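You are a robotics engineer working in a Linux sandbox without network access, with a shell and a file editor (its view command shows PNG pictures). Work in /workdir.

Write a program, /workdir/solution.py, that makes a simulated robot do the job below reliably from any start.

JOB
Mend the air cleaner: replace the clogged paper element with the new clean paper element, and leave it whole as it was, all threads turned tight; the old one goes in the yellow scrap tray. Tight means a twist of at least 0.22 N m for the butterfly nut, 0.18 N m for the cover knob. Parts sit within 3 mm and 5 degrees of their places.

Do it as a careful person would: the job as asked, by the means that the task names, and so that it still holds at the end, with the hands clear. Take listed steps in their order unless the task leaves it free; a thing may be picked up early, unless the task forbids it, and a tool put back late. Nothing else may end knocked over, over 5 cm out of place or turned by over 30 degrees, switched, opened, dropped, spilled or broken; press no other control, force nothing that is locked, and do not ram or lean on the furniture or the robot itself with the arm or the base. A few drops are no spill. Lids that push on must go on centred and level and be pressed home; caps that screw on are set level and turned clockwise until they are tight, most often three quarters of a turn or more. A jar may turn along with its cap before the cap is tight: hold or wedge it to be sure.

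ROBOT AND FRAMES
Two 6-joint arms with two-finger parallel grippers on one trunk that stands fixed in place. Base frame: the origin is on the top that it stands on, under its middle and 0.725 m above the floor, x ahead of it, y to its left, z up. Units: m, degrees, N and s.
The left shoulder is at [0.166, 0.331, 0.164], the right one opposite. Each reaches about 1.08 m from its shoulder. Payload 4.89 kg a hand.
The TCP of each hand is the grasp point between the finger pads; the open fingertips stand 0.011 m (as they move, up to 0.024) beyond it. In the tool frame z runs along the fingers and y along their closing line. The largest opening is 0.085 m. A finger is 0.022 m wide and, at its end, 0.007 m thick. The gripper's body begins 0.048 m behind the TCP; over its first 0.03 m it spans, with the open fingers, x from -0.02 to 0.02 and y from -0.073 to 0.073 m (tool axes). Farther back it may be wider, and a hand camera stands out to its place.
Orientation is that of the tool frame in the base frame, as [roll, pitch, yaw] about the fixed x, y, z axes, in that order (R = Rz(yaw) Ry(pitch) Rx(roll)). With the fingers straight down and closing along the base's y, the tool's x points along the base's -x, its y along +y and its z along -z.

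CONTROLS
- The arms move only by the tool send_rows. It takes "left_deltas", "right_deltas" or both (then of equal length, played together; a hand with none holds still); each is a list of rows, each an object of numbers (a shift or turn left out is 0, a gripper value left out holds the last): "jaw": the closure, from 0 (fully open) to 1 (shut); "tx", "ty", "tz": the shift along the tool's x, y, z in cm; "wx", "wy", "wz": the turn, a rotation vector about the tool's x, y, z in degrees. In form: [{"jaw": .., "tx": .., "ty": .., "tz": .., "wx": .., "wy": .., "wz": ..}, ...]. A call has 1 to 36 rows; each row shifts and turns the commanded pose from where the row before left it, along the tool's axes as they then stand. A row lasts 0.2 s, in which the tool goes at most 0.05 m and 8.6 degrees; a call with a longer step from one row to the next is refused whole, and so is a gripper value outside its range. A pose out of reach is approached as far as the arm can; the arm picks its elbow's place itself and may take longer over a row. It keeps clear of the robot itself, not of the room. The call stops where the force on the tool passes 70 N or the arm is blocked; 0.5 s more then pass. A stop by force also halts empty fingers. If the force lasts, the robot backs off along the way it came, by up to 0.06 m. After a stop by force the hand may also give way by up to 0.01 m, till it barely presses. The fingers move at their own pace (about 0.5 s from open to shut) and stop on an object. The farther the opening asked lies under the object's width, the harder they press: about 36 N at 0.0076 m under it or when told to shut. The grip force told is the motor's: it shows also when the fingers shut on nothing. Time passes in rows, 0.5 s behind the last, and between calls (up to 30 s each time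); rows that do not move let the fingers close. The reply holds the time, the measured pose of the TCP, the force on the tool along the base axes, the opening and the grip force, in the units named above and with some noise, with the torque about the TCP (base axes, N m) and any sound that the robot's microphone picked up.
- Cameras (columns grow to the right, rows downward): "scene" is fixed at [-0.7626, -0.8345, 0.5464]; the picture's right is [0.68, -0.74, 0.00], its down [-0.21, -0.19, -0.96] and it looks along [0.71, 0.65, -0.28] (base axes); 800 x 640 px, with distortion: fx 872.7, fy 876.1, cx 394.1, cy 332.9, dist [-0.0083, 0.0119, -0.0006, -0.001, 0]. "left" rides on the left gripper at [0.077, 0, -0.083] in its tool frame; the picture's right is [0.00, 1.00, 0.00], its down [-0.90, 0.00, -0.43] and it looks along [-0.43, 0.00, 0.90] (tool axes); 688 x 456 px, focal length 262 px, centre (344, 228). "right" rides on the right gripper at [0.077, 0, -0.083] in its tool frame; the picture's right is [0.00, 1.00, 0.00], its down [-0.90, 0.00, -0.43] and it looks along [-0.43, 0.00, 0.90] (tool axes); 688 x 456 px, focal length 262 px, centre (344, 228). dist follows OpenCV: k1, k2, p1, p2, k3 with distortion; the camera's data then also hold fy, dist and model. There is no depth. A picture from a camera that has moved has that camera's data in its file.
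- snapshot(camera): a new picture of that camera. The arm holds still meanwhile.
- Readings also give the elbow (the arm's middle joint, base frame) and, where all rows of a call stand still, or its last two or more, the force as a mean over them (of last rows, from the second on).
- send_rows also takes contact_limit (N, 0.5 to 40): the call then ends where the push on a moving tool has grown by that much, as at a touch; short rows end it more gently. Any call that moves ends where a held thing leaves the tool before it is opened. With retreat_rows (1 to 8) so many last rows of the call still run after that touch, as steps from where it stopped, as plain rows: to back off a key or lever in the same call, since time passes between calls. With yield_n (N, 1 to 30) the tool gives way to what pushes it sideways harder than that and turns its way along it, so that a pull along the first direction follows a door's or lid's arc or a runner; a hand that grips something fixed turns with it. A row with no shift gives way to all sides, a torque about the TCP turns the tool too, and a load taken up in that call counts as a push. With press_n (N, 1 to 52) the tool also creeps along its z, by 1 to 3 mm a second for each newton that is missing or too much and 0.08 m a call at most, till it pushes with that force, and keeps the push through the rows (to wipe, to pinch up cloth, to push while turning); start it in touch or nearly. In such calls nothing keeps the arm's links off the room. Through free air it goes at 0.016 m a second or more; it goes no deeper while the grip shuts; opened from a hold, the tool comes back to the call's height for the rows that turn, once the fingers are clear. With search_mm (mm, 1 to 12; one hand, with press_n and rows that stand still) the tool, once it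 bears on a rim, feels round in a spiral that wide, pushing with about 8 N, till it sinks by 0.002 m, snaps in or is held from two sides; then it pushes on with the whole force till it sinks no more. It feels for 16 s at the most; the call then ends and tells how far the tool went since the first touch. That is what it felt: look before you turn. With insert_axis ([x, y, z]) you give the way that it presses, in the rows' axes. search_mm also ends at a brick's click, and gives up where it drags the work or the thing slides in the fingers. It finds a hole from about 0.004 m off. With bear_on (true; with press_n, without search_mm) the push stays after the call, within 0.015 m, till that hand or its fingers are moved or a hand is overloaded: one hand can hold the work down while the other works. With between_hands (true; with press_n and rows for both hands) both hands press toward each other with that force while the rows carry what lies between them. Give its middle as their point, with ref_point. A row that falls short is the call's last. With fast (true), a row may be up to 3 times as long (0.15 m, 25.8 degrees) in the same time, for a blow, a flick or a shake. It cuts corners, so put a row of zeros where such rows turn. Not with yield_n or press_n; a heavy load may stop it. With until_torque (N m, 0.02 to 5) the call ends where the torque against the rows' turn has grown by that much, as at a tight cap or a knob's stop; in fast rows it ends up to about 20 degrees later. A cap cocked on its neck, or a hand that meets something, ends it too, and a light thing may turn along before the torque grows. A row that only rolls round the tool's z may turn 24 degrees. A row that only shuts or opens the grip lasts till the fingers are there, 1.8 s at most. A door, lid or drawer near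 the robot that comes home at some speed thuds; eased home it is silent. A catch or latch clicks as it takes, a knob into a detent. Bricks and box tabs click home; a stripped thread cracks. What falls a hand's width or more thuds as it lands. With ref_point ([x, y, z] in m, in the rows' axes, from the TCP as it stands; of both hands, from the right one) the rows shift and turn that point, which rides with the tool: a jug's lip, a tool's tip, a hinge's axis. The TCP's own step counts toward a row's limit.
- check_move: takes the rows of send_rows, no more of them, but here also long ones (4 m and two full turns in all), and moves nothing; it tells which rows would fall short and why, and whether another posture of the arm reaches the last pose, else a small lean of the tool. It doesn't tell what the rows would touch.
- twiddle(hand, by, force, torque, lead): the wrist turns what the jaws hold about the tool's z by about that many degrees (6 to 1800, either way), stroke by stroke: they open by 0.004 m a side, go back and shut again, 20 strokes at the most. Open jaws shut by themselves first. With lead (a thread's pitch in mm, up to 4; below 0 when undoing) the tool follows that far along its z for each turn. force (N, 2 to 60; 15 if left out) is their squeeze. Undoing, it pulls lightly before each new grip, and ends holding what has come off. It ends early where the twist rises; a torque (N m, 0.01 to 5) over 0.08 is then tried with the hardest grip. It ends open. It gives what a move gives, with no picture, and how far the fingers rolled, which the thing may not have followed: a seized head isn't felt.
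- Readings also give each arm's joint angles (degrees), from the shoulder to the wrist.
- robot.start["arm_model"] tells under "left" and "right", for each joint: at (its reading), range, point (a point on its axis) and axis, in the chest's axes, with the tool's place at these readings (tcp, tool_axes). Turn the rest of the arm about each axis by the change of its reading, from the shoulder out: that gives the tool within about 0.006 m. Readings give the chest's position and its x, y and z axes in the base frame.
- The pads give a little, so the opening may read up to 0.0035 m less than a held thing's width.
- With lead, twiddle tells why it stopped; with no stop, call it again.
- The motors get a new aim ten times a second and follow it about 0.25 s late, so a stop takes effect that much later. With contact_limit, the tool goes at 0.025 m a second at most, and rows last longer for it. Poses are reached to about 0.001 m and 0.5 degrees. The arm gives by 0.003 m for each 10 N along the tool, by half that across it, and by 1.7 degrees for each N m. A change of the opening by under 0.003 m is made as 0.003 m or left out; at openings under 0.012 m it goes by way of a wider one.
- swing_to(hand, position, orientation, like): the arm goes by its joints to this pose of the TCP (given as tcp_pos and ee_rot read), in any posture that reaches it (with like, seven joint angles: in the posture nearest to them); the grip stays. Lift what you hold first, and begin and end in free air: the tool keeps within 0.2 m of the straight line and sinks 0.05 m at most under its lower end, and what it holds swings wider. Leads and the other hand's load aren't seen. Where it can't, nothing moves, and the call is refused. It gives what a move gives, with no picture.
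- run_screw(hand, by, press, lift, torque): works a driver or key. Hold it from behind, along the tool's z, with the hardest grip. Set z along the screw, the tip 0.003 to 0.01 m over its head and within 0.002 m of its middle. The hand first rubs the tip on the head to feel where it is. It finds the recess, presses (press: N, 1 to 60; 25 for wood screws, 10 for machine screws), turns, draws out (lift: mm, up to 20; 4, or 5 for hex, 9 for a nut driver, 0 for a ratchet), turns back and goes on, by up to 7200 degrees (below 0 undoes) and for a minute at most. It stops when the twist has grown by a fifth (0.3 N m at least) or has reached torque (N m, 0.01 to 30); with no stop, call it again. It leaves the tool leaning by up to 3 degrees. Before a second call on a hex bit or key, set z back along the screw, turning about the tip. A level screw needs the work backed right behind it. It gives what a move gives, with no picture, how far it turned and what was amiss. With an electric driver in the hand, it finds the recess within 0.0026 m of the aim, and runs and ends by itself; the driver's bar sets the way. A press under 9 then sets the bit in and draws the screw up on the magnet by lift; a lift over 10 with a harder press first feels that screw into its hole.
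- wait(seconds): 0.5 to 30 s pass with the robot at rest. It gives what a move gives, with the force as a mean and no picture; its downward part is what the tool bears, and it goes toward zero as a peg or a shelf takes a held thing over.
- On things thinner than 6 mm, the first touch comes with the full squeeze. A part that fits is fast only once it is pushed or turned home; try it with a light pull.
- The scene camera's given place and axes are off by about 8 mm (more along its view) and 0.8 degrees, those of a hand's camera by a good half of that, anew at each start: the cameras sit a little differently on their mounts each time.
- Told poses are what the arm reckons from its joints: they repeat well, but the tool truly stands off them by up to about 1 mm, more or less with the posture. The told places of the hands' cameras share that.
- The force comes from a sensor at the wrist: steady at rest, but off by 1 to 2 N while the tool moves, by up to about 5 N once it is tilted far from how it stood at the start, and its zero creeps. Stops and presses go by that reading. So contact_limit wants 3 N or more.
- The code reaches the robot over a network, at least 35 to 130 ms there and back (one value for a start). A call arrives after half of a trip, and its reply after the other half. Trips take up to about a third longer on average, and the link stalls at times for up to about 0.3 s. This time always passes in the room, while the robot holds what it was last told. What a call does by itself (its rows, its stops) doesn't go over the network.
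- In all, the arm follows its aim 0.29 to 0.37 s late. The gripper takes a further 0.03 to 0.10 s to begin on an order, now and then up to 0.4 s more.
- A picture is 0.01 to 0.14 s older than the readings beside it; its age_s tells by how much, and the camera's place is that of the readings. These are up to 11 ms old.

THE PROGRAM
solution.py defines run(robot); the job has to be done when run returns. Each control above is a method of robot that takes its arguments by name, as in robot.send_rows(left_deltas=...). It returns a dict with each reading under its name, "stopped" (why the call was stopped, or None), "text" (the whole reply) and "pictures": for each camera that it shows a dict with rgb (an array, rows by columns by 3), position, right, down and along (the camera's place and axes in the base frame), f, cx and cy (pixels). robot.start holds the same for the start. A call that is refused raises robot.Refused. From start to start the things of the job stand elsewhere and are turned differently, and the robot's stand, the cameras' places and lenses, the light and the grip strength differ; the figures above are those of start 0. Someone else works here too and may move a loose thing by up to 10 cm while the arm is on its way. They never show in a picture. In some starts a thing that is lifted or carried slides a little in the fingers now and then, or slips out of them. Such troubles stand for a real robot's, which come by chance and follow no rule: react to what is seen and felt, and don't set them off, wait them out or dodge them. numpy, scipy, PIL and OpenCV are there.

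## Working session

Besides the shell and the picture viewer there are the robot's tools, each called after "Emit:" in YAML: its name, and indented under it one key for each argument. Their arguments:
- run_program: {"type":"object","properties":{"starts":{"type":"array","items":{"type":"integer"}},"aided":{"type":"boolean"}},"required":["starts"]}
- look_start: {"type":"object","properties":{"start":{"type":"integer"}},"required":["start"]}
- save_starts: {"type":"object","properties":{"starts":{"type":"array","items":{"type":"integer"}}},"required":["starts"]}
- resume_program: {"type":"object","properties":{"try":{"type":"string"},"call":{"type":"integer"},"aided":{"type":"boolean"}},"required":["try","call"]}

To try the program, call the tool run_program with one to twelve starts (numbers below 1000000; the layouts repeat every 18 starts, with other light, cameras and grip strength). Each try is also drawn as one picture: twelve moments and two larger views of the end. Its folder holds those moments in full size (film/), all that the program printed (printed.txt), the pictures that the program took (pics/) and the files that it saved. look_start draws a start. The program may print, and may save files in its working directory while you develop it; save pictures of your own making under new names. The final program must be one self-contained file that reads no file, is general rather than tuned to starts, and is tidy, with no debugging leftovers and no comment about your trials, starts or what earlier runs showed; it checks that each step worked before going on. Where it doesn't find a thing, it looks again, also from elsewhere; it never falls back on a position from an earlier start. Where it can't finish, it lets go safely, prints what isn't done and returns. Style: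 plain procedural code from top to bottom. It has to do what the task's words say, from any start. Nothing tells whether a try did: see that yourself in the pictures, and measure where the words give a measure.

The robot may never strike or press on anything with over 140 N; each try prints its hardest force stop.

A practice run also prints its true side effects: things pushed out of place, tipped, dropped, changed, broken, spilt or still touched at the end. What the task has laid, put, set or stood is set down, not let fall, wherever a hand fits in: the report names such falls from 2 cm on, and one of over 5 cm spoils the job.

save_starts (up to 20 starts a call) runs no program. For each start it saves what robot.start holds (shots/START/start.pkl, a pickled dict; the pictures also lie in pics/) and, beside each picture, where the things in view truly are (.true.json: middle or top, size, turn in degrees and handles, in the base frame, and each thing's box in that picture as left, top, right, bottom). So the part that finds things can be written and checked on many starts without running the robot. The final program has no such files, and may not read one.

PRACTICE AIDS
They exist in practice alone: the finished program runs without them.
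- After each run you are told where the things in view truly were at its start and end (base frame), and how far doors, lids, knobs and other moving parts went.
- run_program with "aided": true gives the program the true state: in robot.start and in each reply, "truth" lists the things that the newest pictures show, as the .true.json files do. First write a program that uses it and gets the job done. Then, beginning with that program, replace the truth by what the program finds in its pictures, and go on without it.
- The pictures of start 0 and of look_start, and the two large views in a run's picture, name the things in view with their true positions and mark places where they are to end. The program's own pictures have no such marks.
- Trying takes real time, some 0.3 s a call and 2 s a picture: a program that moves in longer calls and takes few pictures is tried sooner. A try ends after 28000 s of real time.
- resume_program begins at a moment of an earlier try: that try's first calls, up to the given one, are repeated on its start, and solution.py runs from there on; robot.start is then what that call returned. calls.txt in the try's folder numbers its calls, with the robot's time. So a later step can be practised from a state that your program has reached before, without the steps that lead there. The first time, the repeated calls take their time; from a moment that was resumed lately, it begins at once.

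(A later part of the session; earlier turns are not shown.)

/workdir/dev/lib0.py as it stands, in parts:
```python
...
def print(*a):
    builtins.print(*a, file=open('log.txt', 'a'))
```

```bash
cd /workdir/dev; cat b_motion.py; cat z_run.py; cat harness.py
```

```text
# ---------------------------------------------------------------- moving

def tool(s, hand="left"):
    return frame(s.reply[hand + "_tcp_pos"], turned("xyz", *s.reply[hand + "_ee_rot"]))


def opening(s):
    return s.reply["left_opening"]


def rows_through(start, poses):
    rows = []
    for pose in poses:
        end = hand_frame(pose)
        change = np.linalg.inv(start) @ end
        values = np.r_[change[:3, 3] * 100, Rotation.from_matrix(change[:3, :3]).as_rotvec(degrees=True)]
        rows.append(dict(zip(("tx", "ty", "tz", "wx", "wy", "wz"), values.tolist())))
        start = end
    return rows


def adopt_measured_pose(s):
    """Start anew from the readings, after a call that left the commanded pose unknown."""
    s.aim = tool(s)
    s.doubt = np.diag([1.5 * MM] * 3 + [np.radians(0.5)] * 3) ** 2
    heading = nearest(bearing(s.aim[:3, 1]) + 90, 180 - s.reply["left_joint angles"][0] + s.reply["left_joint angles"][6])
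    s.pose = np.r_[s.aim[:3, 3], heading, bearing([-s.aim[2, 2], s.aim[2, 0]])]


def send(s, rows, end, **options):
    """Play rows that lead to the pose end; True if they ran out.

    Rows count from the commanded pose, which is not told, so a Kalman filter follows it.
    """
    s.reply = s.robot.send_rows(left_deltas=rows, **options)
    if s.reply["stopped"] or "press_n" in options or "out of reach" in s.reply["text"]:
        adopt_measured_pose(s)
        return False
    spread = np.eye(6)
    spread[:3, 3:] = np.cross(end[:3] - s.aim[:3, 3], np.eye(3))
    s.doubt = spread @ s.doubt @ spread.T + np.diag([0.03 * MM] * 3 + [np.radians(0.005)] * 3) ** 2
    s.pose = np.array(end, float)
    for row in rows:
        shift = [row.get(key, 0) / 100 for key in ("tx", "ty", "tz")]
        twist = Rotation.from_rotvec([row.get(key, 0) for key in ("wx", "wy", "wz")], degrees=True)
        s.aim = s.aim @ frame(shift, twist.as_matrix())
    if not s.touching:
        seen = tool(s)
        miss = np.r_[seen[:3, 3] - s.aim[:3, 3], Rotation.from_matrix(seen[:3, :3] @ s.aim[:3, :3].T).as_rotvec()]
        gain = s.doubt @ np.linalg.inv(s.doubt + np.diag([0.6 * MM] * 3 + [np.radians(0.2)] * 3) ** 2)
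        s.aim, s.doubt = nudged(s.aim, gain @ miss, s.aim[:3, 3]), s.doubt - gain @ s.doubt
    return True


def nudged(place, change, pivot):
    """A frame shifted by change[:3] and turned about the pivot by the rotation vector change[3:]."""
    axes = Rotation.from_rotvec(change[3:]).as_matrix()
    return frame(pivot + change[:3] - axes @ pivot, axes) @ place


def move(s, *waypoints, step=0.03, **options):
    """Go through the waypoints in straight lines; True if nothing stopped the hand."""
    poses = [s.pose]
    for waypoint in waypoints:
        poses += between(poses[-1], waypoint, step, 7)
    for first in range(1, len(poses), 35):
        batch = poses[first:first + 35]
        if not send(s, rows_through(s.aim, batch) + [{}], batch[-1], **options):
            return False
    return True


def spin(s, by, pace=22.5, **options):
    """Turn the upright hand about its own axis, anticlockwise as seen from above."""
    count = max(1, int(np.ceil(abs(by) / pace)))
    return send(s, [{"wz": float(-by / count)}] * count, s.pose + [0, 0, 0, by, 0], **options)


def jaws(s, width):
    s.reply = s.robot.send_rows(left_deltas=[{"jaw": float(np.clip(1 - width / WIDE_OPEN, 0, 1))}, {}])


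# ---------------------------------------------------------------- keeping clear

def box(middle, half, axes=np.eye(3), rounding=0.0):
    return np.r_[middle, half, rounding, axes.ravel()]


def rod(start, end, radius):
    along = np.subtract(end, start)
    axes = turned("ZY", bearing(along), bearing([along[2], np.hypot(*along[:2])]))
    return box(np.add(start, end) / 2, [0, 0, np.linalg.norm(along) / 2], axes, radius)


def gaps(points, boxes):
    """Distance of each point from each box."""
    boxes = np.asarray(boxes)
    local = np.einsum("pbi,bij->pbj", points[:, None] - boxes[:, :3], boxes[:, 7:].reshape(-1, 3, 3))
    beyond = np.abs(local) - boxes[:, 3:6]
    return np.linalg.norm(np.maximum(beyond, 0), axis=2) + np.minimum(beyond.max(axis=2), 0) - boxes[:, 6]


def drum(place, radius, height):
    """Boxes that together fill a cylinder."""
    middle = carried(place, [0, 0, height / 2])
    return [box(middle, [0.95 * radius, 0.5 * radius, height / 2], place[:3, :3] @ turned("Z", angle))
            for angle in (0, 60, 120)]


def obstacles(s, *but):
    boxes = [one for name, group in s.fixtures.items() if name not in but for one in group]
    for name, place in s.places.items():
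        if name not in but and name != s.holding:
            boxes += drum(place, radius_of(name), height_of(name))
    return np.array(boxes)


def arm_direction(s, wrist):
    """Bearing of the left arm's plane, and the wrist's distance along it."""
    offset = wrist[:2] - s.shoulder[:2]
    along = np.sqrt(max(offset @ offset - 0.138 ** 2, 0))
    return bearing(offset) + bearing([along, 0.138]), along


def easy_heading(s, point):
    """The heading at which the last joint is in the middle of its range."""
    return 180 + arm_direction(s, point)[0]


def hand_balls(s, pose, width):
    """Balls (x, y, z, radius) that cover the hand with its camera and load, the wrist and the forearm."""
    hand = hand_frame(pose)
    tip = fingertip(width)
    balls = [(0, 0, -0.075, 0.026), (0, 0, -0.11, 0.042), (0, 0, -0.17, 0.045), (0, 0, -0.245, 0.06),
             (0.085, 0, -0.1, 0.03)]
    for side in (-1, 1):
        balls += [(0, side * (width / 2 + 0.003), tip - 0.008, 0.012), (0, side * (width / 2 + 0.008), tip - 0.035, 0.017),
                  (0, side * 0.052, -0.055, 0.024), (0, side * 0.045, -0.085, 0.026)]
    balls = np.array(balls)
    if s.holding:
        radius = radius_of(s.holding)
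        rim = [(radius * np.cos(a), radius * np.sin(a), z) for a in np.arange(8) * np.pi / 4 for z in (0, height_of(s.holding))]
        balls = np.vstack([balls, np.c_[carried(s.held, rim), np.zeros(len(rim))]])
    balls[:, :3] = carried(hand, balls[:, :3])
    wrist = carried(hand, [0, 0, -0.242])
    ahead, inward = turned("Z", arm_direction(s, wrist)[0])[:, :2].T
    link = np.cross(inward, hand[:3, 2])
    joint = wrist + 0.1 * link / np.linalg.norm(link)
    arm = [(joint - 0.01 * inward, 0.05), (joint + 0.07 * inward, 0.045), (joint + 0.14 * inward, 0.055),
           (joint + 0.127 * inward - 0.08 * ahead + 0.05 * UP, 0.05)]
    return np.vstack([balls] + [np.r_[middle, radius] for middle, radius in arm])


def clearance(s, poses, width, boxes):
    """The least gap that the hand and arm keep at these poses; negative if one is out of reach."""
    for pose in poses:
        direction, along = arm_direction(s, carried(hand_frame(pose), [0, 0, -0.242]))
        if not 0.19 < along < 0.87 or abs(pose[3] - 180 - direction) > 150:
            return -1.0
    balls = np.vstack([hand_balls(s, pose, width) for pose in poses])
    return (gaps(balls[:, :3], boxes).min(axis=1) - balls[:, 3]).min()


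def travel(s, goal):
    """Go to a pose by the lowest way that keeps clear of everything known."""
    goal, boxes = np.array(goal, float), obstacles(s)
    enough = min(0.02, clearance(s, [s.pose, goal], opening(s), boxes) - 2 * MM)
    best = (-np.inf, [])
    for height in max(s.pose[2], goal[2]) + np.array([0, 0.04, 0.08, 0.12, 0.18, 0.26]):
        start, end = raised(s.pose, height - s.pose[2]), raised(goal, height - goal[2])
        for detour in ([0, 0], [0.06, 0], [0, -0.08], [0.12, -0.04], [-0.08, -0.08]):
            way = [start, (start + end) / 2 + np.r_[detour, 0, 0, 0], end, goal]
            across = between(start, way[1], 0.015, 10) + between(way[1], end, 0.015, 10)
            upright = between(s.pose, start, 0.02, 10) + between(end, goal, 0.02, 10)
            room = min(clearance(s, across, opening(s), boxes) - max(enough, 0.012),
                       clearance(s, upright, opening(s), boxes) - min(enough, 0.005), 0)
            best = max(best, (room, way), key=lambda option: option[0])
            if room == 0:
                break
        if best[0] == 0:
            break
    if best[0] < -0.015:
        raise Trouble("there is no clear way for the hand")
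    if not move(s, *best[1]):
        raise Trouble(f"the hand was stopped on its way: {s.reply['stopped']}")


def stow_right_arm(s):
    """Swing the right arm round to the far side of its base and note the room it takes there."""
    model, chest = s.robot.start["arm_model"]["right"], np.array(s.reply["chest position"])
    base = model["point"][0] + chest
    hand = tool(s, "right")
    offset, swing = hand[:3, 3] - base, -115 - s.reply["right_joint angles"][0]
    drawn_in = np.r_[offset[:2] * 0.45 / np.hypot(*offset[:2]), 0.42 - base[2]]
    heading = bearing(hand[:3, 0])
    poses = between(np.r_[hand[:3, 3], heading, 0], np.r_[base + drawn_in, heading, 0], 0.03, 7)
    poses += [np.r_[base + turned("Z", a) @ drawn_in, heading + a, 0] for a in np.linspace(0, swing, int(abs(swing) / 5) + 2)]
    rows = rows_through(hand, poses)
    for first in range(0, len(rows), 36):
        s.reply = s.robot.send_rows(right_deltas=rows[first:first + 36])
        if s.reply["stopped"]:
            break
    if s.reply["right_joint angles"][0] > -90:
        raise Trouble("the right arm could not be turned out of the way")
    side = turned("Z", s.reply["right_joint angles"][0])[:, 1]
    elbow = np.array(s.reply["right_elbow"])
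    s.fixtures["right arm"] = [
        rod(base * [1, 1, 0], base + 0.02 * UP, 0.07), rod(base, base + 0.16 * side, 0.065),
        rod(base + 0.138 * side, elbow + 0.13 * side, 0.06), rod(elbow, elbow + 0.15 * side, 0.065)]


def begin(robot):
    s = SimpleNamespace(robot=robot, reply=robot.start, mount=np.eye(4), white=None, places={}, holding=None, held=None,
                        touching=False, tray=None, stud=None, headings={}, turns={})
    s.shoulder = np.add(robot.start["arm_model"]["left"]["point"][0], robot.start["chest position"])
    s.fixtures = {
        "mast": drum(np.eye(4), 0.056, 0.09) + [box([-0.015, 0, 0.1], [0.095, 0.028, 0.015]), rod([-0.02, 0, 0.11], [-0.15, 0, 0.7], 0.02)],
        "left base": [rod(s.shoulder * [1, 1, 0], s.shoulder + 0.02 * UP, 0.07)]}
    adopt_measured_pose(s)
    return s


def run(robot):
    s = begin(robot)
    stow_right_arm(s)
    calibrate(s, survey(s))


# ======== development harness
import pickle as _pk, builtins as _b, time as _time, traceback as _tb
np.set_printoptions(precision=4, suppress=True, linewidth=200)
_H = SimpleNamespace(n=0, shots=[], truth={}, reply=None, s=None, depth=0, states={})
def log(*a):
    with open('log.txt', 'a') as f: _b.print(*a, file=f)
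class _Proxy:
    def __init__(self, robot):
        self._r = robot; self.start = robot.start; self.Refused = robot.Refused; _H.reply = robot.start; self._t(robot.start)
    def _t(self, r):
        t = r.get('truth') or []
        t = t['things'] if isinstance(t, dict) else t
        for x in t: _H.truth[x['name']] = dict(x, n=_H.n)
        return t
    def __getattr__(self, name):
        def f(**k):
            r = getattr(self._r, name)(**k); _H.n += 1
            t = self._t(r)
            if name == 'snapshot':
                p = dict(r['pictures'][k['camera']]); p['rgb'] = cv2.imencode('.png', p['rgb'])[1]
                s = _H.s
                _H.shots.append(dict(pic=p, n=_H.n, truth=t, reply={a: b for a, b in _H.reply.items() if a not in ('pictures', 'truth')},
                                     state=_state(s)))
            elif 'left_tcp_pos' in r:
                _H.reply = r
                o = {a: b for a, b in k.items() if 'deltas' not in a}; rows = k.get('left_deltas', [])
                what = 'jaw %.4f' % ((1 - rows[0]['jaw']) * .085) if rows and 'jaw' in rows[0] else 'spin' if rows and list(rows[0]) == ['wz'] else name[:4]
                log(f"    .{_H.n} t={r['time_s']} {what} {o or ''} p={r['left_tcp_pos']} y={r['left_ee_rot'][2]} F={r['left_ft_force']} Tz={r['left_ft_torque'][2]} o={r['left_opening']} g={r['left_finger_force']}",
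                    ('STOP ' + r['stopped'].split('hand): ')[-1][:60]) if r['stopped'] else '', [l[:200] for l in r['text'].split('\n') if not l.startswith(('left_', 'right_', 'chest', 'time_s', 'left joints', 'right joints', 'stopped', 'stops so'))] or '')
            return r
        return f
def _state(s):
    return s and _pk.loads(_pk.dumps({a: b for a, b in vars(s).items() if a not in ('robot', 'reply', 'views')}))
_NAMES = {'knob': 'cover knob', 'cover': 'cleaner cover', 'nut': 'butterfly nut', 'seal': 'rubber seal', 'lid': 'element lid', 'foam': 'foam sleeve', 'old element': 'clogged paper element', 'new element': 'clean paper element'}
def _cmp(name, place):
    x = _H.truth.get(_NAMES[name])
    if place is None: return 'none'
    c = carried(place, [0, 0, (0.017 if name == 'nut' else height_of(name)) / 2])
    mine = f"c={c} tilt={np.degrees(np.arccos(np.clip(place[2,2],-1,1))):.1f} yaw={bearing(place[:3,0]):.0f}"
    return mine + (f" err={np.round((c - x['centre']) * 1000, 1)} true tilt={x['tilt']} yaw={x['yaw']} age={_H.n - x['n']}" if x else '')
def _wrap(fname):
    g = globals()
    if fname not in g: return
    f = g[fname]
    def w(*a, **k):
        s = a[0] if a and isinstance(a[0], SimpleNamespace) and hasattr(a[0], 'robot') else None
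        if s: _H.s = s
        name = next((x for x in a if isinstance(x, str) and x in PARTS), None)
        if s and fname in _TOP: _H.states[(_H.n, fname, name)] = _state(s); log(f'[{_H.n}] >> {fname} {name or ""}')
        t0 = _time.process_time()
        try: r = f(*a, **k)
        except Exception as e:
            if not getattr(e, 'told', 0): log(f'[{_H.n}] !! {fname} {name}: {e!r}')
            e.told = 1
            raise
        s = _H.s; name = name or (s and s.holding)
        txt = ''
        if name and s:
            txt = _cmp(name, tool(s) @ s.held if s.holding == name else s.places.get(name))
            if s.holding == name: txt += f' held={np.round(s.held[:3,3]*1000,1)}'
        if fname == 'calibrate':
            txt = f"mount={np.round(s.mount[:3,3]*1000,1)} {np.round(Rotation.from_matrix(s.mount[:3,:3]).as_rotvec(degrees=True),2)} stud={s.stud} white={s.white}\n   el {_cmp('new element', s.places['new element'])}\n   tray {s.tray[:2,3]} {bearing(s.tray[:3,0]):.0f} true {[_H.truth.get('air scrap', {}).get(q) for q in ('top', 'yaw')]} plate {s.fixtures['base plate'][0][:5]}"
            L = s.fixtures.get('leaflet')
            txt += f"\n   leaflet {L and (L[1][:2], L[1][4].round(3), bearing(L[1][[7,10]]).round(1) - 90)} true {[_H.truth.get('air cleaner leaflet', {}).get(q) for q in ('centre', 'yaw')]}"
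        log(f"[{_H.n}] {fname} {name or ''} -> {np.round(r, 4) if isinstance(r, (float, bool, np.bool_)) else ''} {txt} cpu={_time.process_time() - t0:.1f}")
        return r
    g[fname] = w
_TOP = ('take_off', 'put_on')
for _f in _TOP + ('survey', 'calibrate', 'find', 'grasp', 'check_hold', 'unscrew', 'screw_down', 'tighten', 'sits_at', 'set_down', 'set_upright', 'twist', 'search_bench', 'lower_onto_stud'): _wrap(_f)
_run = run
def run(robot):
    try: (globals().get('experiment') or _run)(_Proxy(robot))
    except Exception: log(_tb.format_exc()); _b.print(_tb.format_exc()[-600:])
    finally:
        _pk.dump(_H.shots, open('shots.pkl', 'wb')); _pk.dump(_H.states, open('states.pkl', 'wb'))
```

```bash
cd /workdir/dev; cat c_vision.py; cat d_survey.py
```

```text
# ---------------------------------------------------------------- seeing

def look(s):
    """A picture of the left hand's camera, with all that is needed to measure in it."""
    picture = s.robot.snapshot(camera="left")["pictures"]["left"]
    focal = np.array([picture["f"], picture.get("fy", picture["f"])])
    centre = np.array([picture["cx"], picture["cy"]])
    rgb = np.asarray(picture["rgb"], np.float32) / 255
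    if picture.get("dist") is not None:
        lens = np.array([[focal[0], 0, centre[0]], [0, focal[1], centre[1]], [0, 0, 1]])
        rgb = cv2.undistort(rgb, lens, np.asarray(picture["dist"], float))
    if s.white is None:
        lit = rgb[(rgb.min(axis=2) > 0.2) & (rgb.max(axis=2) < 0.9)]
        s.white = np.median(lit / lit.mean(axis=1, keepdims=True), axis=0)
    rgb = cv2.GaussianBlur(rgb / s.white, (0, 0), 0.7)
    shades = np.sqrt(rgb + 0.02) @ np.float32([[0.33, 1, 0], [0.33, -1, 1], [0.33, 0, -1]])
    told = frame(picture["position"], np.column_stack([picture["right"], picture["down"], picture["along"]]))
    return SimpleNamespace(rgb=rgb, shades=shades, hsv=cv2.cvtColor(rgb, cv2.COLOR_RGB2HSV), focal=focal, centre=centre,
                           told=told, camera=told @ s.mount, hand=tool(s), opening=opening(s))


def project(view, points):
    local = carried(np.linalg.inv(view.camera), points)
    return local[..., :2] / np.maximum(local[..., 2:], MM) * view.focal + view.centre


def rays(view, pixels):
    flat = (np.reshape(pixels, (-1, 2)) - view.centre) / view.focal
    return np.c_[flat, np.ones(len(flat))] @ view.camera[:3, :3].T


def on_level(view, pixels, z):
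    """The points at height z that show at these pixels."""
    along, eye = rays(view, pixels), view.camera[:3, 3]
    return eye + along * (z - eye[2]) / np.minimum(along[:, 2:], -0.05)


def sample(image, pixels):
    return cv2.remap(image, pixels.astype(np.float32), None, cv2.INTER_LINEAR, borderMode=cv2.BORDER_REPLICATE)


def colour_mask(view, colour):
    hue, saturation, value = view.hsv.transpose(2, 0, 1)
    middle, half, least = COLOURS[colour]
    return ((np.abs(nearest(hue, middle) - middle) < half) & (saturation > least) & (value > 0.08)).astype(np.uint8)


def outline(name):
    """Points on a part's edges and the edges' directions there, in its own frame."""
    points, directions = [], []
    for radius, z in PARTS[name].rims:
        angle = np.linspace(0, 2 * np.pi, int(20 + 1.5 * radius), endpoint=False)
        points.append(np.c_[radius * np.cos(angle), radius * np.sin(angle), np.full_like(angle, z)])
        directions.append(np.c_[-np.sin(angle), np.cos(angle), np.zeros_like(angle)])
    if name == "nut":
        for end in (-1, 1):
            corners = np.array([[(end * radius, face, z) for radius, z in WING[:3]] for face in (-WING_HALF, WING_HALF)])
            lines = [side[i:i + 2] for side in corners for i in (0, 1)] + [corners[:, 1], corners[:, 2]]
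            for start, stop in lines:
                count = int(np.linalg.norm(stop - start) / 1.5)
                points.append(start + np.outer((np.arange(count) + 0.5) / count, stop - start))
                directions.append(np.tile((stop - start) / np.linalg.norm(stop - start), (count, 1)))
    return np.vstack(points) * MM, np.vstack(directions)


def in_sight(view, points):
    """Which points lie within the picture and are not hidden by the hand."""
    pixels = project(view, points)
    framed = ((pixels > 3) & (pixels < np.array(view.rgb.shape[1::-1]) - 4)).all(axis=1)
    to_hand = np.linalg.inv(view.hand)
    eye, ends = carried(to_hand, view.camera[:3, 3]), carried(to_hand, points)
    tip, half = fingertip(view.opening), view.opening / 2
    for x in (-0.012, 0, 0.012, 0.02):
        share = (eye[0] - x) / np.maximum(eye[0] - ends[:, 0], 1e-6)
        _, y, z = (eye + (ends - eye) * share[:, None]).T
        finger = (x < 0.02) & (z < tip + MM) & (np.abs(y) > half - MM) & (np.abs(y) < half + 0.01 + 0.3 * (tip - z))
        links = (z < tip - 0.04) & (np.abs(y) > half - 0.008) & (np.abs(y) < 0.075)
        framed &= ~((share < 1) & (finger | links | ((z < -0.046) & (np.abs(y) < 0.075))))
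    return framed


def behind(view, points, name, place):
    """Which points a part hides."""
    to_part = np.linalg.inv(place)
    starts = carried(to_part, points) / MM
    toward = carried(to_part, view.camera[:3, 3]) / MM - starts
    steps = starts[:, None] + toward[:, None] * np.geomspace(0.003, 0.9, 70)[:, None]
    radius, z = np.hypot(steps[..., 0], steps[..., 1]), steps[..., 2]
    hidden = np.zeros(len(points), bool)
    for outer, inner, low, high in PARTS[name].tubes:
        hidden |= ((radius < outer - 0.3) & (radius > inner + 0.3) & (z > low) & (z < high - 0.2)).any(axis=1)
    return hidden


def visible_edges(view, name, place):
    """A part's edge points that show in a view, their pixels, and the edges' normals in the picture."""
    points, directions = outline(name)
    points, directions = carried(place, points), directions @ place[:3, :3].T
    shown = in_sight(view, points) & ~behind(view, points, name, place)
    pixels = project(view, points[shown])
    along = project(view, points[shown] + 0.1 * MM * directions[shown]) - pixels
    return points[shown], pixels, along[:, ::-1] * [1, -1] / (np.linalg.norm(along, axis=1, keepdims=True) + 1e-12)


def edge_support(view, pixels, normals):
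    """From 0 to 1, how plainly an edge with the given normal runs through each pixel."""
    def contrast(direction):
        return np.linalg.norm(sample(view.shades, pixels + direction) - sample(view.shades, pixels - direction), axis=-1)
    across, along = contrast(normals), contrast(normals[..., ::-1] * [1, -1])
    return across ** 2 / (across ** 2 + (3 * along) ** 2 + 0.025 ** 2)


def match(views, name, place):
    """From 0 to 1, how well the pictures bear out a part at this place."""
    support = []
    for view in views:
        _, pixels, normals = visible_edges(view, name, place)
        if len(pixels):
            support.extend(edge_support(view, pixels[None], normals[None])[0])
    return float(np.sum(support) / max(len(support), 25))


def edge_misses(view, name, place, reach):
    """For edge points with an edge within reach pixels: the point, pixels per metre of its shift, and the miss."""
    points, pixels, normals = visible_edges(view, name, place)
    if not len(points):
        return points, points, np.zeros(0)
    offsets = np.arange(-reach - 0.75, reach + 0.76, 0.125)
    profile = sample(view.shades, pixels[:, None] + offsets[:, None] * normals[:, None])
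    contrast, offsets = np.linalg.norm(profile[:, 12:] - profile[:, :-12], axis=2), offsets[7:-7]
    peak = (contrast[:, 1:-1] >= contrast[:, :-2]) & (contrast[:, 1:-1] > contrast[:, 2:]) & (contrast[:, 1:-1] > 0.015)
    misses = offsets[(contrast[:, 1:-1] * peak * np.exp(-(offsets / reach) ** 2)).argmax(axis=1)]
    slopes = np.column_stack([((project(view, points + 0.1 * MM * axis) - pixels) * normals).sum(axis=1) / (0.1 * MM)
                              for axis in np.eye(3)])
    weight = peak.any(axis=1) / np.sqrt(1 + (misses / (0.3 * reach)) ** 2)
    return points, slopes * weight[:, None], misses * weight


def fit(views, name, place, shift, tilt=(0, 0, 0), axes=np.eye(3), reaches=(4, 3, 2, 1.5, 1.5)):
    """Draw a part's place onto its edges. shift and tilt tell how free it is along and about the axes."""
    freedom = np.kron(np.eye(2), axes) * np.r_[shift, np.radians(tilt)]
    pivot, start, change = carried(place, [0, 0, 0.8 * height_of(name)]), place, np.zeros(6)
    for reach in reaches:
        points, slopes, misses = (np.concatenate(each) for each in zip(*[edge_misses(v, name, place, reach) for v in views]))
        effect = np.c_[slopes, np.cross(points - pivot, slopes)] @ freedom
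        change += np.linalg.solve(effect.T @ effect + np.eye(6), effect.T @ misses - change)
        place = nudged(start, freedom @ change, pivot)
    return place


def slide_to_edges(view, name, place, span):
    """Shift a part on its level, by up to span pixels, to where its edges show best."""
    _, pixels, normals = visible_edges(view, name, place)
    if not len(pixels):
        return place
    shifts = np.mgrid[-span:span + 1, -span:span + 1].reshape(2, -1).T
    best = shifts[edge_support(view, pixels + shifts[:, None], normals[None]).sum(axis=1).argmax()]
    point = carried(place, [0, 0, 0.8 * height_of(name)])
    return frame(on_level(view, project(view, point) + best, point[2])[0] - point) @ place


def locate(view, name, guess, span=10):
    """The place of a part that rests near a guess, and how well it matches."""
    place = fit([view], name, slide_to_edges(view, name, guess, span), (0.01, 0.01, 0), (0, 0, 10))
    return match([view], name, place), place


def blobs(mask, least):
    """The pixels of each patch of a mask that has at least so many, the largest first."""
    count, labels, stats, _ = cv2.connectedComponentsWithStats(mask)
    order = sorted(range(1, count), key=lambda i: -stats[i, cv2.CC_STAT_AREA])
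    return [np.argwhere(labels == i)[:, ::-1] for i in order if stats[i, cv2.CC_STAT_AREA] >= least]


def bench_mask(s, view):
    """The pixels that are not hidden by the leaflet, whose drawings look like the parts."""
    mask = np.ones(view.rgb.shape[:2], np.uint8)
    for board in s.fixtures.get("leaflet", [])[:1]:
        axes, eye = board[7:].reshape(3, 3), view.camera[:3, 3]
        along = rays(view, np.argwhere(mask)[:, ::-1]) @ axes
        origin = (eye - board[:3]) @ axes
        length = -origin[0] / np.where(np.abs(along[:, 0]) < 1e-9, 1e-9, along[:, 0])
        hit = (np.abs(origin + along * length[:, None])[:, 1:] < board[4:6] - 0.01).all(axis=1) & (length > 0)
        mask[hit.reshape(mask.shape)] = 0
    return mask


def spot(s, view, name):
    """Search a whole picture for a part on the bench; gives the best match and its place."""
    best = (0.0, None)
    for pixels in blobs(colour_mask(view, PARTS[name].colour) & bench_mask(s, view), 40)[:6]:
        middle = on_level(view, (pixels.min(axis=0) + pixels.max(axis=0)) / 2, 0.7 * height_of(name))[0]
        best = max(best, locate(view, name, frame(middle * [1, 1, 0]), 14), key=lambda found: found[0])
    return best


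def wing_bearing(views, place):
    """The nut's place, turned to where its wings show."""
    options = [frame(place[:3, 3], turned("Z", angle)) for angle in range(0, 180, 3)]
    best = max(options, key=lambda option: match(views, "nut", option))
    return fit(views, "nut", best, (MM, MM, 0), (0, 0, 5), reaches=(2, 1.5))


def rectangle(points):
    """Middle, long and short side, and axes of the least rectangle round level points."""
    middle, sides, angle = cv2.minAreaRect((points[:, :2] / MM).astype(np.float32))
    return np.array(middle) * MM, np.sort(sides)[::-1] * MM, turned("Z", angle + (0 if sides[0] > sides[1] else 90))


def spot_tray(s, view):
    """Note the scrap tray's place if the picture shows it whole."""
    mask = cv2.morphologyEx(colour_mask(view, "yellow") & bench_mask(s, view), cv2.MORPH_CLOSE, np.ones((3, 3)))
    for pixels in blobs(mask, 500):
        middle, sides, axes = rectangle(on_level(view, pixels, TRAY[2]))
        if np.abs(sides - TRAY[:2]).max() < 0.015:
            s.tray = frame([*middle, 0.004], axes)
            s.fixtures["tray"] = [box([*middle, TRAY[2] / 2], TRAY / 2, axes)]
            return True
    return False


def textured_points(first, second):
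    """Points in space that can be followed from one view to another near it."""
    images = [np.uint8(np.clip(view.rgb.mean(axis=2), 0, 1) * 255) for view in (first, second)]
    before = cv2.goodFeaturesToTrack(images[0], 1500, 0.01, 4)[:, 0]
    guess = project(second, on_level(first, before, 0.12)).astype(np.float32)
    after, followed, _ = cv2.calcOpticalFlowPyrLK(*images, before, guess, winSize=(15, 15), maxLevel=2,
                                                  flags=cv2.OPTFLOW_USE_INITIAL_FLOW)
    one, two = rays(first, before), rays(second, after)
    normal, baseline = np.cross(one, two), second.camera[:3, 3] - first.camera[:3, 3]
    square = (normal ** 2).sum(axis=1) + 1e-12
    points = first.camera[:3, 3] + one * ((np.cross(baseline, two) * normal).sum(axis=1) / square)[:, None]
    return points[(followed[:, 0] > 0) & (np.abs(normal @ baseline) < 2.5 * MM * np.sqrt(square))]


def spot_leaflet(s, points):
    """Note where the leaflet stands if enough of the points lie on a board that leans like it."""
    points = points[(points[:, 2] > 0.01) & (points[:, 2] < LEAFLET.height) & (np.hypot(*points[:, :2].T) < 0.9)]
    best = (np.zeros(0), 0, 0)
    for angle in np.arange(-90, 90, 0.5):
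        depth = points @ turned("Z", angle)[:, 0] - LEAFLET.slope * points[:, 2]
        counts, edges = np.histogram(depth, np.arange(-0.9, 0.9, 0.004))
        front = edges[np.convolve(counts, [1, 1, 1], "same").argmax()] + 0.002
        best = max(best, (points[np.abs(depth - front) < 0.006], angle, front), key=lambda option: len(option[0]))
    inliers, angle, front = best
    if len(inliers) < 60:
        return False
    axes = turned("Z", angle)
    across = np.sort(inliers @ axes[:, 1])
    start = max(across, key=lambda edge: np.sum((across >= edge) & (across < edge + LEAFLET.width - 0.02)))
    end = across[across < start + LEAFLET.width - 0.02].max()
    middle, half = (start + end) / 2, max(LEAFLET.width - 0.01 - (end - start) / 2, LEAFLET.width / 2)
    top = LEAFLET.height * np.array([LEAFLET.slope, 0, 1])
    s.fixtures["leaflet"] = [
        box(axes @ ([front, middle, 0] + top / 2), [0.005, half, np.linalg.norm(top) / 2], axes @ turned("Y", bearing(top[::-2]))),
        box(axes @ [front + LEAFLET.depth / 2, middle, 0], [LEAFLET.depth / 2, half, 0.005], axes),
        box(axes @ [front + 0.85 * LEAFLET.depth, middle, 0.1], [0.15 * LEAFLET.depth, half, 0.1], axes)]
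    return True


# ---------------------------------------------------------------- getting to know the bench

def look_at(s, point, distance, heading=0, lean=25):
    """A picture with the point in it, from a clear pose near the asked distance and heading."""
    boxes, easy = obstacles(s), easy_heading(s, point)
    for farther in (0, 0.05, 0.1, 0.2):
        for other_heading, other_lean in ((heading, lean), (heading / 2, lean), (0, lean), (0, 35), (0, 0)):
            pose = np.r_[0, 0, 0, easy + other_heading, other_lean]
            pose[:3] = point - carried(hand_frame(pose), [0.077, 0, -0.083] + (distance + farther) * np.array([-0.4, 0, 0.92]))
            if clearance(s, [pose], opening(s), boxes) > 0.015:
                travel(s, pose)
                return look(s)
    raise Trouble("there is no clear pose to look from")


def survey(s):
    """From above the bench, find the leaflet, the cleaner, the new element and the tray."""
    views, points = [], np.zeros((0, 3))
    stations = [(0.30, 0.26, 0.42, 180, 15), (0.24, 0.05, 0.38, 180, 15), (0.22, -0.14, 0.34, 150, 28),
                (0.34, -0.05, 0.42, 110, 25), (0.20, 0.10, 0.42, 120, 25), (0.32, -0.22, 0.36, 180, 10)]
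    for number, station in enumerate(stations):
        for pose in (np.array(station), np.add(station, [0, -0.04, 0, 0, 0])):
            if not move(s, raised(s.pose, max(0.36 - s.pose[2], 0)), pose):
                raise Trouble("the hand was stopped on its way over the bench")
            views.append(look(s))
        points = np.vstack([points, textured_points(*views[-2:])])
        if number < 2:
            continue
        spot_leaflet(s, points)
        found = {"cover": spot_cleaner(s, views), "new element": spot_in_views(s, views, "new element")}
        if any(spot_tray(s, view) for view in views[::-1]) and all(place is not None for place in found.values()):
            s.places.update(found)
            return views
    raise Trouble("the cleaner, the new element and the scrap tray were not all found")


def agreed(views, name, guesses):
    """The guess that the two views which show it best bear out, if there is one."""
    def second_best(place):
        return sorted(locate(view, name, place, 5)[0] for view in views)[-2]
    scored = [(second_best(place), place) for _, place in sorted(guesses, key=lambda guess: -guess[0])[:4] if place is not None]
    score, place = max(scored, key=lambda option: option[0], default=(0, None))
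    return place if score > 0.45 else None


def spot_in_views(s, views, name):
    return agreed(views, name, [spot(s, view, name) for view in views])


def spot_cleaner(s, views):
    seat, guesses = PARTS["cover"].seat, []
    for view in views:
        for pixels in blobs(colour_mask(view, "red") & bench_mask(s, view), 500)[:3]:
            middle = on_level(view, pixels.mean(axis=0), seat + 0.06)[0]
            guesses.append(locate(view, "cover", frame([*middle[:2], seat]), 14))
    return agreed(views, "cover", guesses)


def calibrate(s, far_views):
    """Look at the cover from several sides; solve for how the camera sits and where the stud stands."""
    top = s.places["cover"][:3, 3] + 0.1 * UP
    views = [look_at(s, top, *how) for how in ((0.2, 100, 0), (0.19, 0, 35), (0.18, 0, 0), (0.2, -100, 0))]
    names, change = ("cover", "new element"), np.zeros(10)
    sightings = []
    for view in views + far_views:
        for index, name in enumerate(names):
            score, place = locate(view, name, s.places[name], 16)
            if score > 0.4:
                place = fit([view], name, place, (0.005,) * 3, (0.5, 0.5, 0))
                points, slopes, misses = edge_misses(view, name, place, 1.5)
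                sightings.append((view, index, points, slopes, misses + (slopes * (points - carried(s.places[name] @ np.linalg.inv(place), points))).sum(axis=1)))
    if sum(index == 0 and any(view is near for near in views) for view, index, *_ in sightings) < 3:
        raise Trouble("the cover does not show well enough to measure from")
    start = dict(s.places)
    freedom = np.r_[[5 * MM] * 3, [np.radians(0.5)] * 3, [0.02] * 4]
    for reach in (3, 2, 1.5, 1.5, 1.5):
        effects = []
        for view, index, points, slopes, _ in sightings:
            effect = np.zeros((len(points), 10))
            effect[:, :3] = -slopes @ view.camera[:3, :3]
            effect[:, 3:6] = -np.cross(points - view.camera[:3, 3], slopes) @ view.camera[:3, :3]
            effect[:, 6 + 2 * index:8 + 2 * index] = slopes[:, :2]
            effects.append(effect * freedom)
        effect, misses = np.vstack(effects), np.concatenate([sighting[4] for sighting in sightings])
        change += freedom * np.linalg.solve(effect.T @ effect + np.eye(10), effect.T @ misses - change / freedom)
        s.mount = nudged(np.eye(4), change[:6], np.zeros(3))
        for view in views + far_views:
            view.camera = view.told @ s.mount
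        for index, name in enumerate(names):
            s.places[name] = frame([*change[6 + 2 * index:8 + 2 * index], 0]) @ start[name]
        sightings = [(view, index, *edge_misses(view, names[index], s.places[names[index]], reach)) for view, index, *_ in sightings]
    s.stud = s.places["cover"][:3, 3] * [1, 1, 0]
    for name, part in PARTS.items():
        s.places.setdefault(name, frame(s.stud + part.seat * UP))
    plate = np.vstack([on_level(view, np.argwhere(cv2.erode(colour_mask(view, "blue"), np.ones((3, 3))) & bench_mask(s, view))[:, ::-1], 0.004)
                       for view in views])
    middle, sides, axes = rectangle(np.vstack([plate[np.linalg.norm(plate - s.stud, axis=1) < 0.15], s.stud]))
    s.fixtures["base plate"] = [box([*middle, 0], [*sides / 2, 0.006], axes), box([*middle, 0], [sides[0] / 2, 0.03, 0.05], axes)]
    s.fixtures["stud"] = drum(frame(s.stud), 0.05, 0.032) + [rod(s.stud, s.stud + (STUD_TOP - 0.004) * UP, 0.004)]
    any(spot_tray(s, view) for view in far_views[::-1])
```

```bash
cd /workdir/dev; cat ../shots/0/pics/000_scene.true.json | head -150
```

```text
{"time_s": 0.0, "things": [{"name": "clean paper element", "centre": [0.191, 0.065, 0.026], "size": [0.07, 0.07, 0.052], "yaw": 109.0, "tilt": 0, "foot_top_z": [0.0, 0.052], "box": [359, 402, 402, 448]}, {"name": "cleaner cover", "centre": [0.02, 0.12, 0.081], "size": [0.09, 0.09, 0.11], "yaw": -90.0, "tilt": 0, "foot_top_z": [0.026, 0.136], "box": [244, 375, 306, 450]}, {"name": "cover knob", "centre": [0.02, 0.12, 0.146], "size": [0.032, 0.03, 0.019], "yaw": -90.0, "tilt": 0, "foot_top_z": [0.136, 0.155], "box": [263, 364, 285, 380]}, {"name": "air scrap", "top": [0.181, -0.168, 0.004], "size": [0.144, 0.114], "yaw": 24.0}]}
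```

View /workdir/start0/pics/000_scene.png

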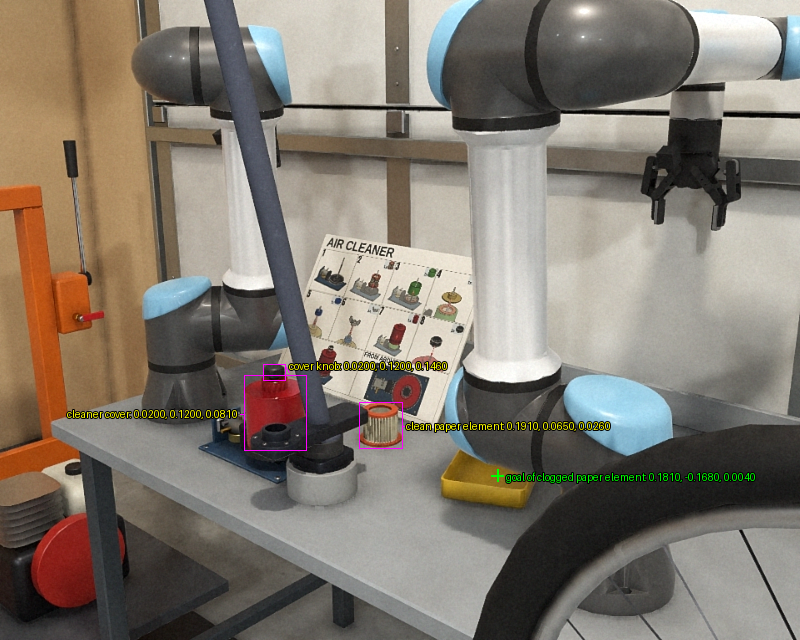

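```bash
cd /workdir; ls runs/012_start0 runs/012_start0/film runs/012_start0/pics; cat runs/012_start0/log.txt | cut -c1-420 | head -20; cat runs/012_start0/calls.txt | head; cat dev/mont.py
```

```text
runs/012_start0:
calls.txt
film
film.png
log.txt
pics
printed.txt
shots.pkl
solution.py
states.pkl

runs/012_start0/film:
00_0s.png
01_6s.png
02_6s.png
03_12s.png
04_12s.png
05_19s.png
06_19s.png
07_27s.png
08_27s.png
09_33s.png
10_33s.png
11_38s.png

runs/012_start0/pics:
000_left.json
000_left.png
000_right.json
000_right.png
000_scene.json
000_scene.png
004_left.json
004_left.png
007_left.json
007_left.png
009_left.json
009_left.png
011_left.json
011_left.png
014_left.json
014_left.png
016_left.json
016_left.png
019_left.json
019_left.png
021_left.json
021_left.png
024_left.json
024_left.png
026_left.json
026_left.png
    .1 t=6.1 send  p=[0.438, 0.6618, 0.352] y=180.0 F=[0.7, 0.9, -0.3] Tz=0.0 o=0.0852 g=0.0 STOP the force on the tool passed its limit at 70 N (the readings ['the right wrist leant on something, up to 28 N']
    .2 t=10.3 send  p=[0.3, 0.2597, 0.4203] y=179.8 F=[1.4, 0.3, 0.9] Tz=0.01 o=0.0852 g=0.0  
    .4 t=12.0 send  p=[0.2999, 0.2198, 0.4203] y=-179.8 F=[1.6, 1.0, -0.5] Tz=0.02 o=0.0852 g=0.0  
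    .6 t=14.8 send  p=[0.2399, 0.0504, 0.3802] y=179.9 F=[1.0, 1.2, 0.1] Tz=0.02 o=0.0852 g=0.1  
    .8 t=16.5 send  p=[0.2404, 0.0102, 0.3803] y=179.9 F=[1.7, 0.8, -0.2] Tz=0.02 o=0.0852 g=0.1  
    .10 t=19.0 send  p=[0.2205, -0.14, 0.3401] y=150.0 F=[1.3, 1.5, -1.4] Tz=0.12 o=0.0852 g=0.0  
    .12 t=20.7 send  p=[0.2208, -0.1806, 0.3402] y=150.0 F=[0.4, 1.4, -0.8] Tz=0.08 o=0.0852 g=0.1  
[13] survey  ->   cpu=1.4
    .14 t=26.8 send  p=[0.0169, 0.1238, 0.2277] y=-150.3 F=[0.0, 0.9, 0.2] Tz=-0.02 o=0.0852 g=0.0  
    .16 t=31.5 send  p=[0.0196, 0.125, 0.2181] y=109.9 F=[1.2, 0.8, 0.2] Tz=0.01 o=0.0852 g=0.0  
    .18 t=33.4 send  p=[0.0208, 0.1206, 0.2088] y=109.9 F=[0.9, 0.7, -0.7] Tz=0.03 o=0.0852 g=0.1  
    .20 t=38.1 send  p=[0.0225, 0.1262, 0.2278] y=9.8 F=[0.6, 0.2, 0.4] Tz=-0.01 o=0.0852 g=0.1  
[21] calibrate  ->  mount=[-4.6  1.3 -6.7] [-0.39 -0.   -0.1 ] stud=[0.0199 0.1195 0.    ] white=[1.049  1.0139 0.9393]
   el c=[0.1907 0.0647 0.026 ] tilt=0.0 yaw=0 err=[-0.3 -0.3  0. ] true tilt=0 yaw=109.0 age=0
   tray [ 0.1825 -0.1678] 23 true [[0.181, -0.168, 0.004], 24.0] plate [0.0193 0.1663 0.     0.1017 0.0492]
   leaflet (array([0.3705, 0.2229]), np.float64(0.21), np.float64(-90.0)) true [[0.371, 0.224, 0.133], -91.0] cpu=0.9
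1 6.1 s send_rows
2 10.3 s send_rows
3 10.4 s snapshot
4 12.0 s send_rows
5 12.2 s snapshot
6 14.8 s send_rows
7 14.9 s snapshot
8 16.5 s send_rows
9 16.6 s snapshot
10 19.0 s send_rows
import sys
from PIL import Image
cols=int(sys.argv[1]); w=int(sys.argv[2]); fs=sys.argv[3:]
h=int(w*456/688)
M=Image.new('RGB',(cols*w,((len(fs)+cols-1)//cols)*h))
for i,f in enumerate(fs):
    im=Image.open(f); im.thumbnail((w,h),Image.LANCZOS) if im.width>=w else None
    if im.width<w and im.height<h: im=im.resize((w,h),Image.LANCZOS)
    M.paste(im,(i%cols*w,i//cols*h))
M.save('/tmp/m.png')
```

View /workdir/runs/012_start0/film.png

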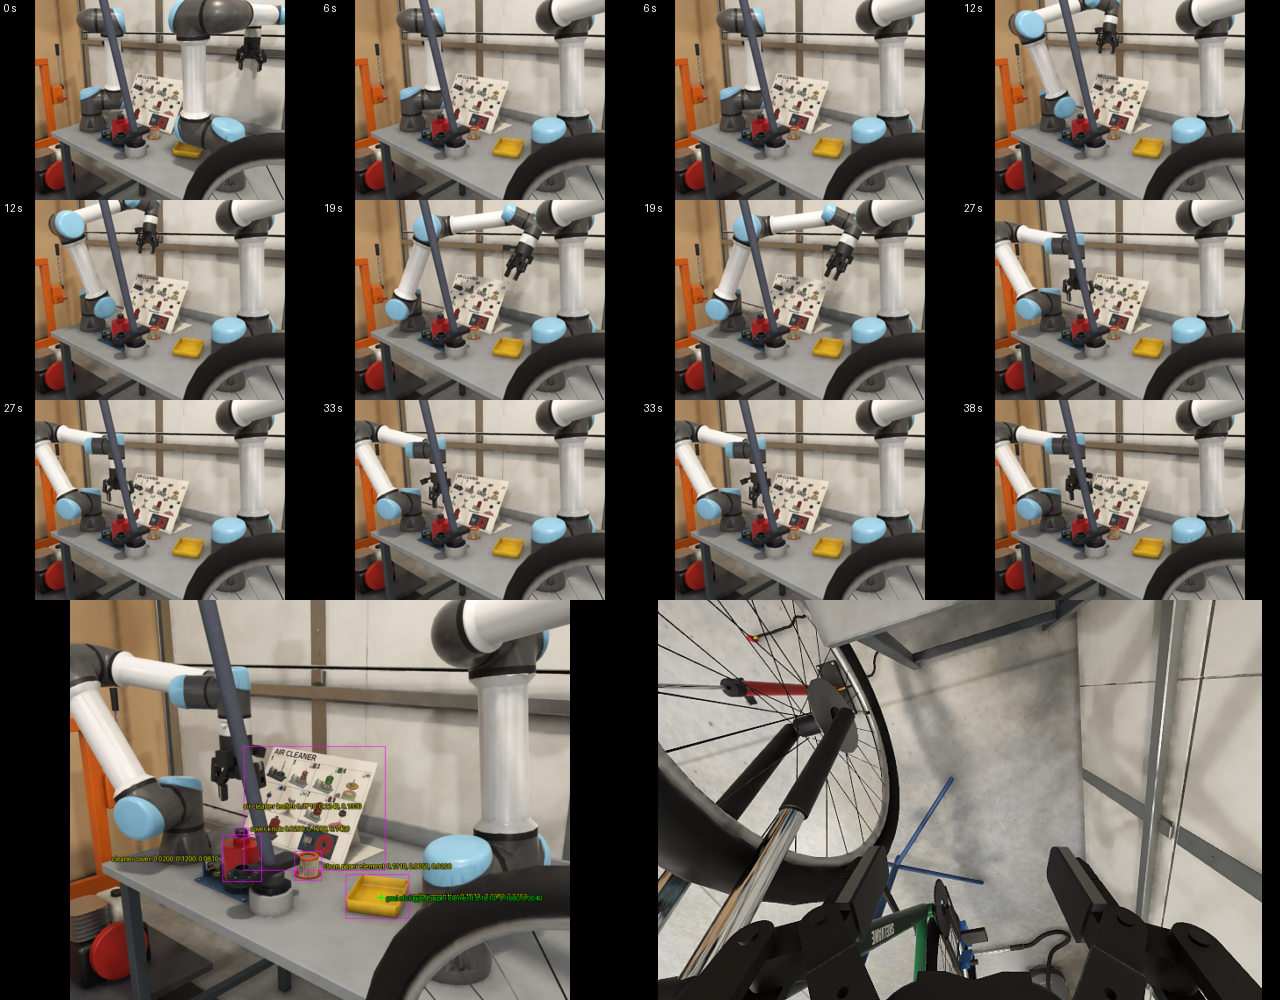

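```bash
cd /workdir; python3 -c "
import pickle,numpy as np
for k in range(18):
    s=pickle.load(open(f'shots/{k}/start.pkl','rb'))
    print(k,s['left_tcp_pos'],s['right_tcp_pos'],s['right_joint angles'],s['right_elbow'])
print(s['arm_model']['right'])
"
```

```text
0 [0.4379, 0.6619, 0.3522] [0.5133, -0.2816, 0.3525] [0.5, -5.1, 0.0, 94.0, 89.0, 90.0, 0.5] [0.023, -0.4129, 0.587]
1 [0.3807, 0.4615, 0.4386] [0.5129, -0.2827, 0.272] [0.4, -4.2, 0.0, 105.0, 100.8, 90.0, 0.5] [0.029, -0.413, 0.5881]
2 [0.4905, 0.4639, 0.3313] [0.5608, -0.0178, 0.3624] [26.7, 18.9, 0.0, 65.5, 84.5, 90.0, 26.7] [0.1802, -0.3519, 0.566]
3 [0.3983, 0.3948, 0.4224] [0.5129, -0.2817, 0.4224] [0.5, -4.1, 0.0, 82.8, 78.7, 90.0, 0.5] [0.03, -0.413, 0.5878]
4 [0.4224, 0.4825, 0.3848] [0.562, 0.0017, 0.3317] [28.2, 20.6, 0.0, 67.8, 88.4, 90.0, 28.2] [0.188, -0.3431, 0.5618]
5 [0.425, 0.5982, 0.3857] [0.5132, -0.282, 0.3855] [0.5, -4.8, 0.0, 88.9, 84.1, 90.1, 0.6] [0.0242, -0.4131, 0.5881]
6 [0.4633, 0.3738, 0.3949] [0.4618, -0.1094, 0.3989] [22.4, 0.2, 0.0, 82.2, 82.4, 90.0, 22.4] [0.0588, -0.413, 0.5889]
7 [0.4189, 0.3721, 0.3995] [0.5133, -0.2819, 0.3998] [0.5, -4.5, 0.0, 86.6, 82.1, 90.0, 0.5] [0.0259, -0.413, 0.588]
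8 [0.5349, 0.389, 0.3931] [0.5562, -0.0759, 0.3405] [21.9, 13.1, 0.0, 76.2, 89.4, 90.0, 21.9] [0.1471, -0.3771, 0.578]
9 [0.5284, 0.4126, 0.4061] [0.5588, -0.0546, 0.3614] [23.7, 15.4, 0.0, 70.2, 85.5, 89.9, 23.7] [0.161, -0.368, 0.574]
10 [0.4547, 0.3874, 0.4313] [0.4744, 0.0113, 0.3922] [33.2, 12.9, 0.0, 68.8, 81.8, 90.1, 33.2] [0.136, -0.362, 0.5779]
11 [0.462, 0.4867, 0.4191] [0.5127, -0.2821, 0.4195] [0.4, -4.2, 0.0, 83.4, 79.1, 89.9, 0.5] [0.0292, -0.413, 0.588]
12 [0.4483, 0.5934, 0.3604] [0.5134, -0.2819, 0.3604] [0.5, -5.0, 0.0, 92.8, 87.8, 90.0, 0.5] [0.023, -0.413, 0.587]
13 [0.4084, 0.5542, 0.4236] [0.5133, -0.282, 0.424] [0.5, -4.0, 0.0, 82.5, 78.5, 90.0, 0.5] [0.0301, -0.413, 0.5881]
14 [0.4413, 0.3478, 0.3349] [0.513, -0.2818, 0.3343] [0.5, -5.1, 0.0, 96.7, 91.6, 90.0, 0.5] [0.022, -0.413, 0.587]
15 [0.4338, 0.5584, 0.408] [0.5132, -0.2822, 0.4087] [0.5, -4.4, 0.0, 85.2, 80.8, 90.0, 0.5] [0.0268, -0.4132, 0.5879]
16 [0.4432, 0.5966, 0.3855] [0.5133, -0.2818, 0.3857] [0.5, -4.8, 0.0, 88.9, 84.1, 90.0, 0.5] [0.0239, -0.4129, 0.5878]
17 [0.402, 0.4643, 0.3369] [0.5606, 0.0293, 0.3319] [30.4, 23.2, 0.0, 63.9, 87.2, 90.0, 30.4] [0.2011, -0.3291, 0.5551]
{'at': [30.41, 23.23, 0.0, 63.94, 87.16, 89.99, 30.41], 'range': [[-170.0, 170.0], [-95.0, 112.0], [0.0, 0.0], [2.0, 164.0], [-66.0, 273.0], [-170.0, 170.0], [-175.0, 175.0]], 'point': [[0.06, -0.42, 0.0], [-0.0099, -0.301, 0.0], [-0.0099, -0.301, 0.0], [0.201, -0.3291, 0.3906], [0.5387, -0.1309, 0.4099], [0.4744, -0.0214, 0.4099], [0.5606, 0.0292, 0.3099]], 'axis': [[0.0, 0.0, 1.0], [-0.5062, 0.8624, 0.0], [0.0, 0.0, 0.0], [-0.5062, 0.8624, 0.0], [0.5062, -0.8624, 0.0], [-0.8624, -0.5062, 0.0002], [-0.0002, 0.0, -1.0]], 'slides': [False, False, False, False, False, False, False], 'tcp': [0.5606, 0.0292, 0.1679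], 'tool_axes': [[-1.0, 0.0, 0.0002], [0.0, 1.0, 0.0], [-0.0002, 0.0, -1.0]]}
```

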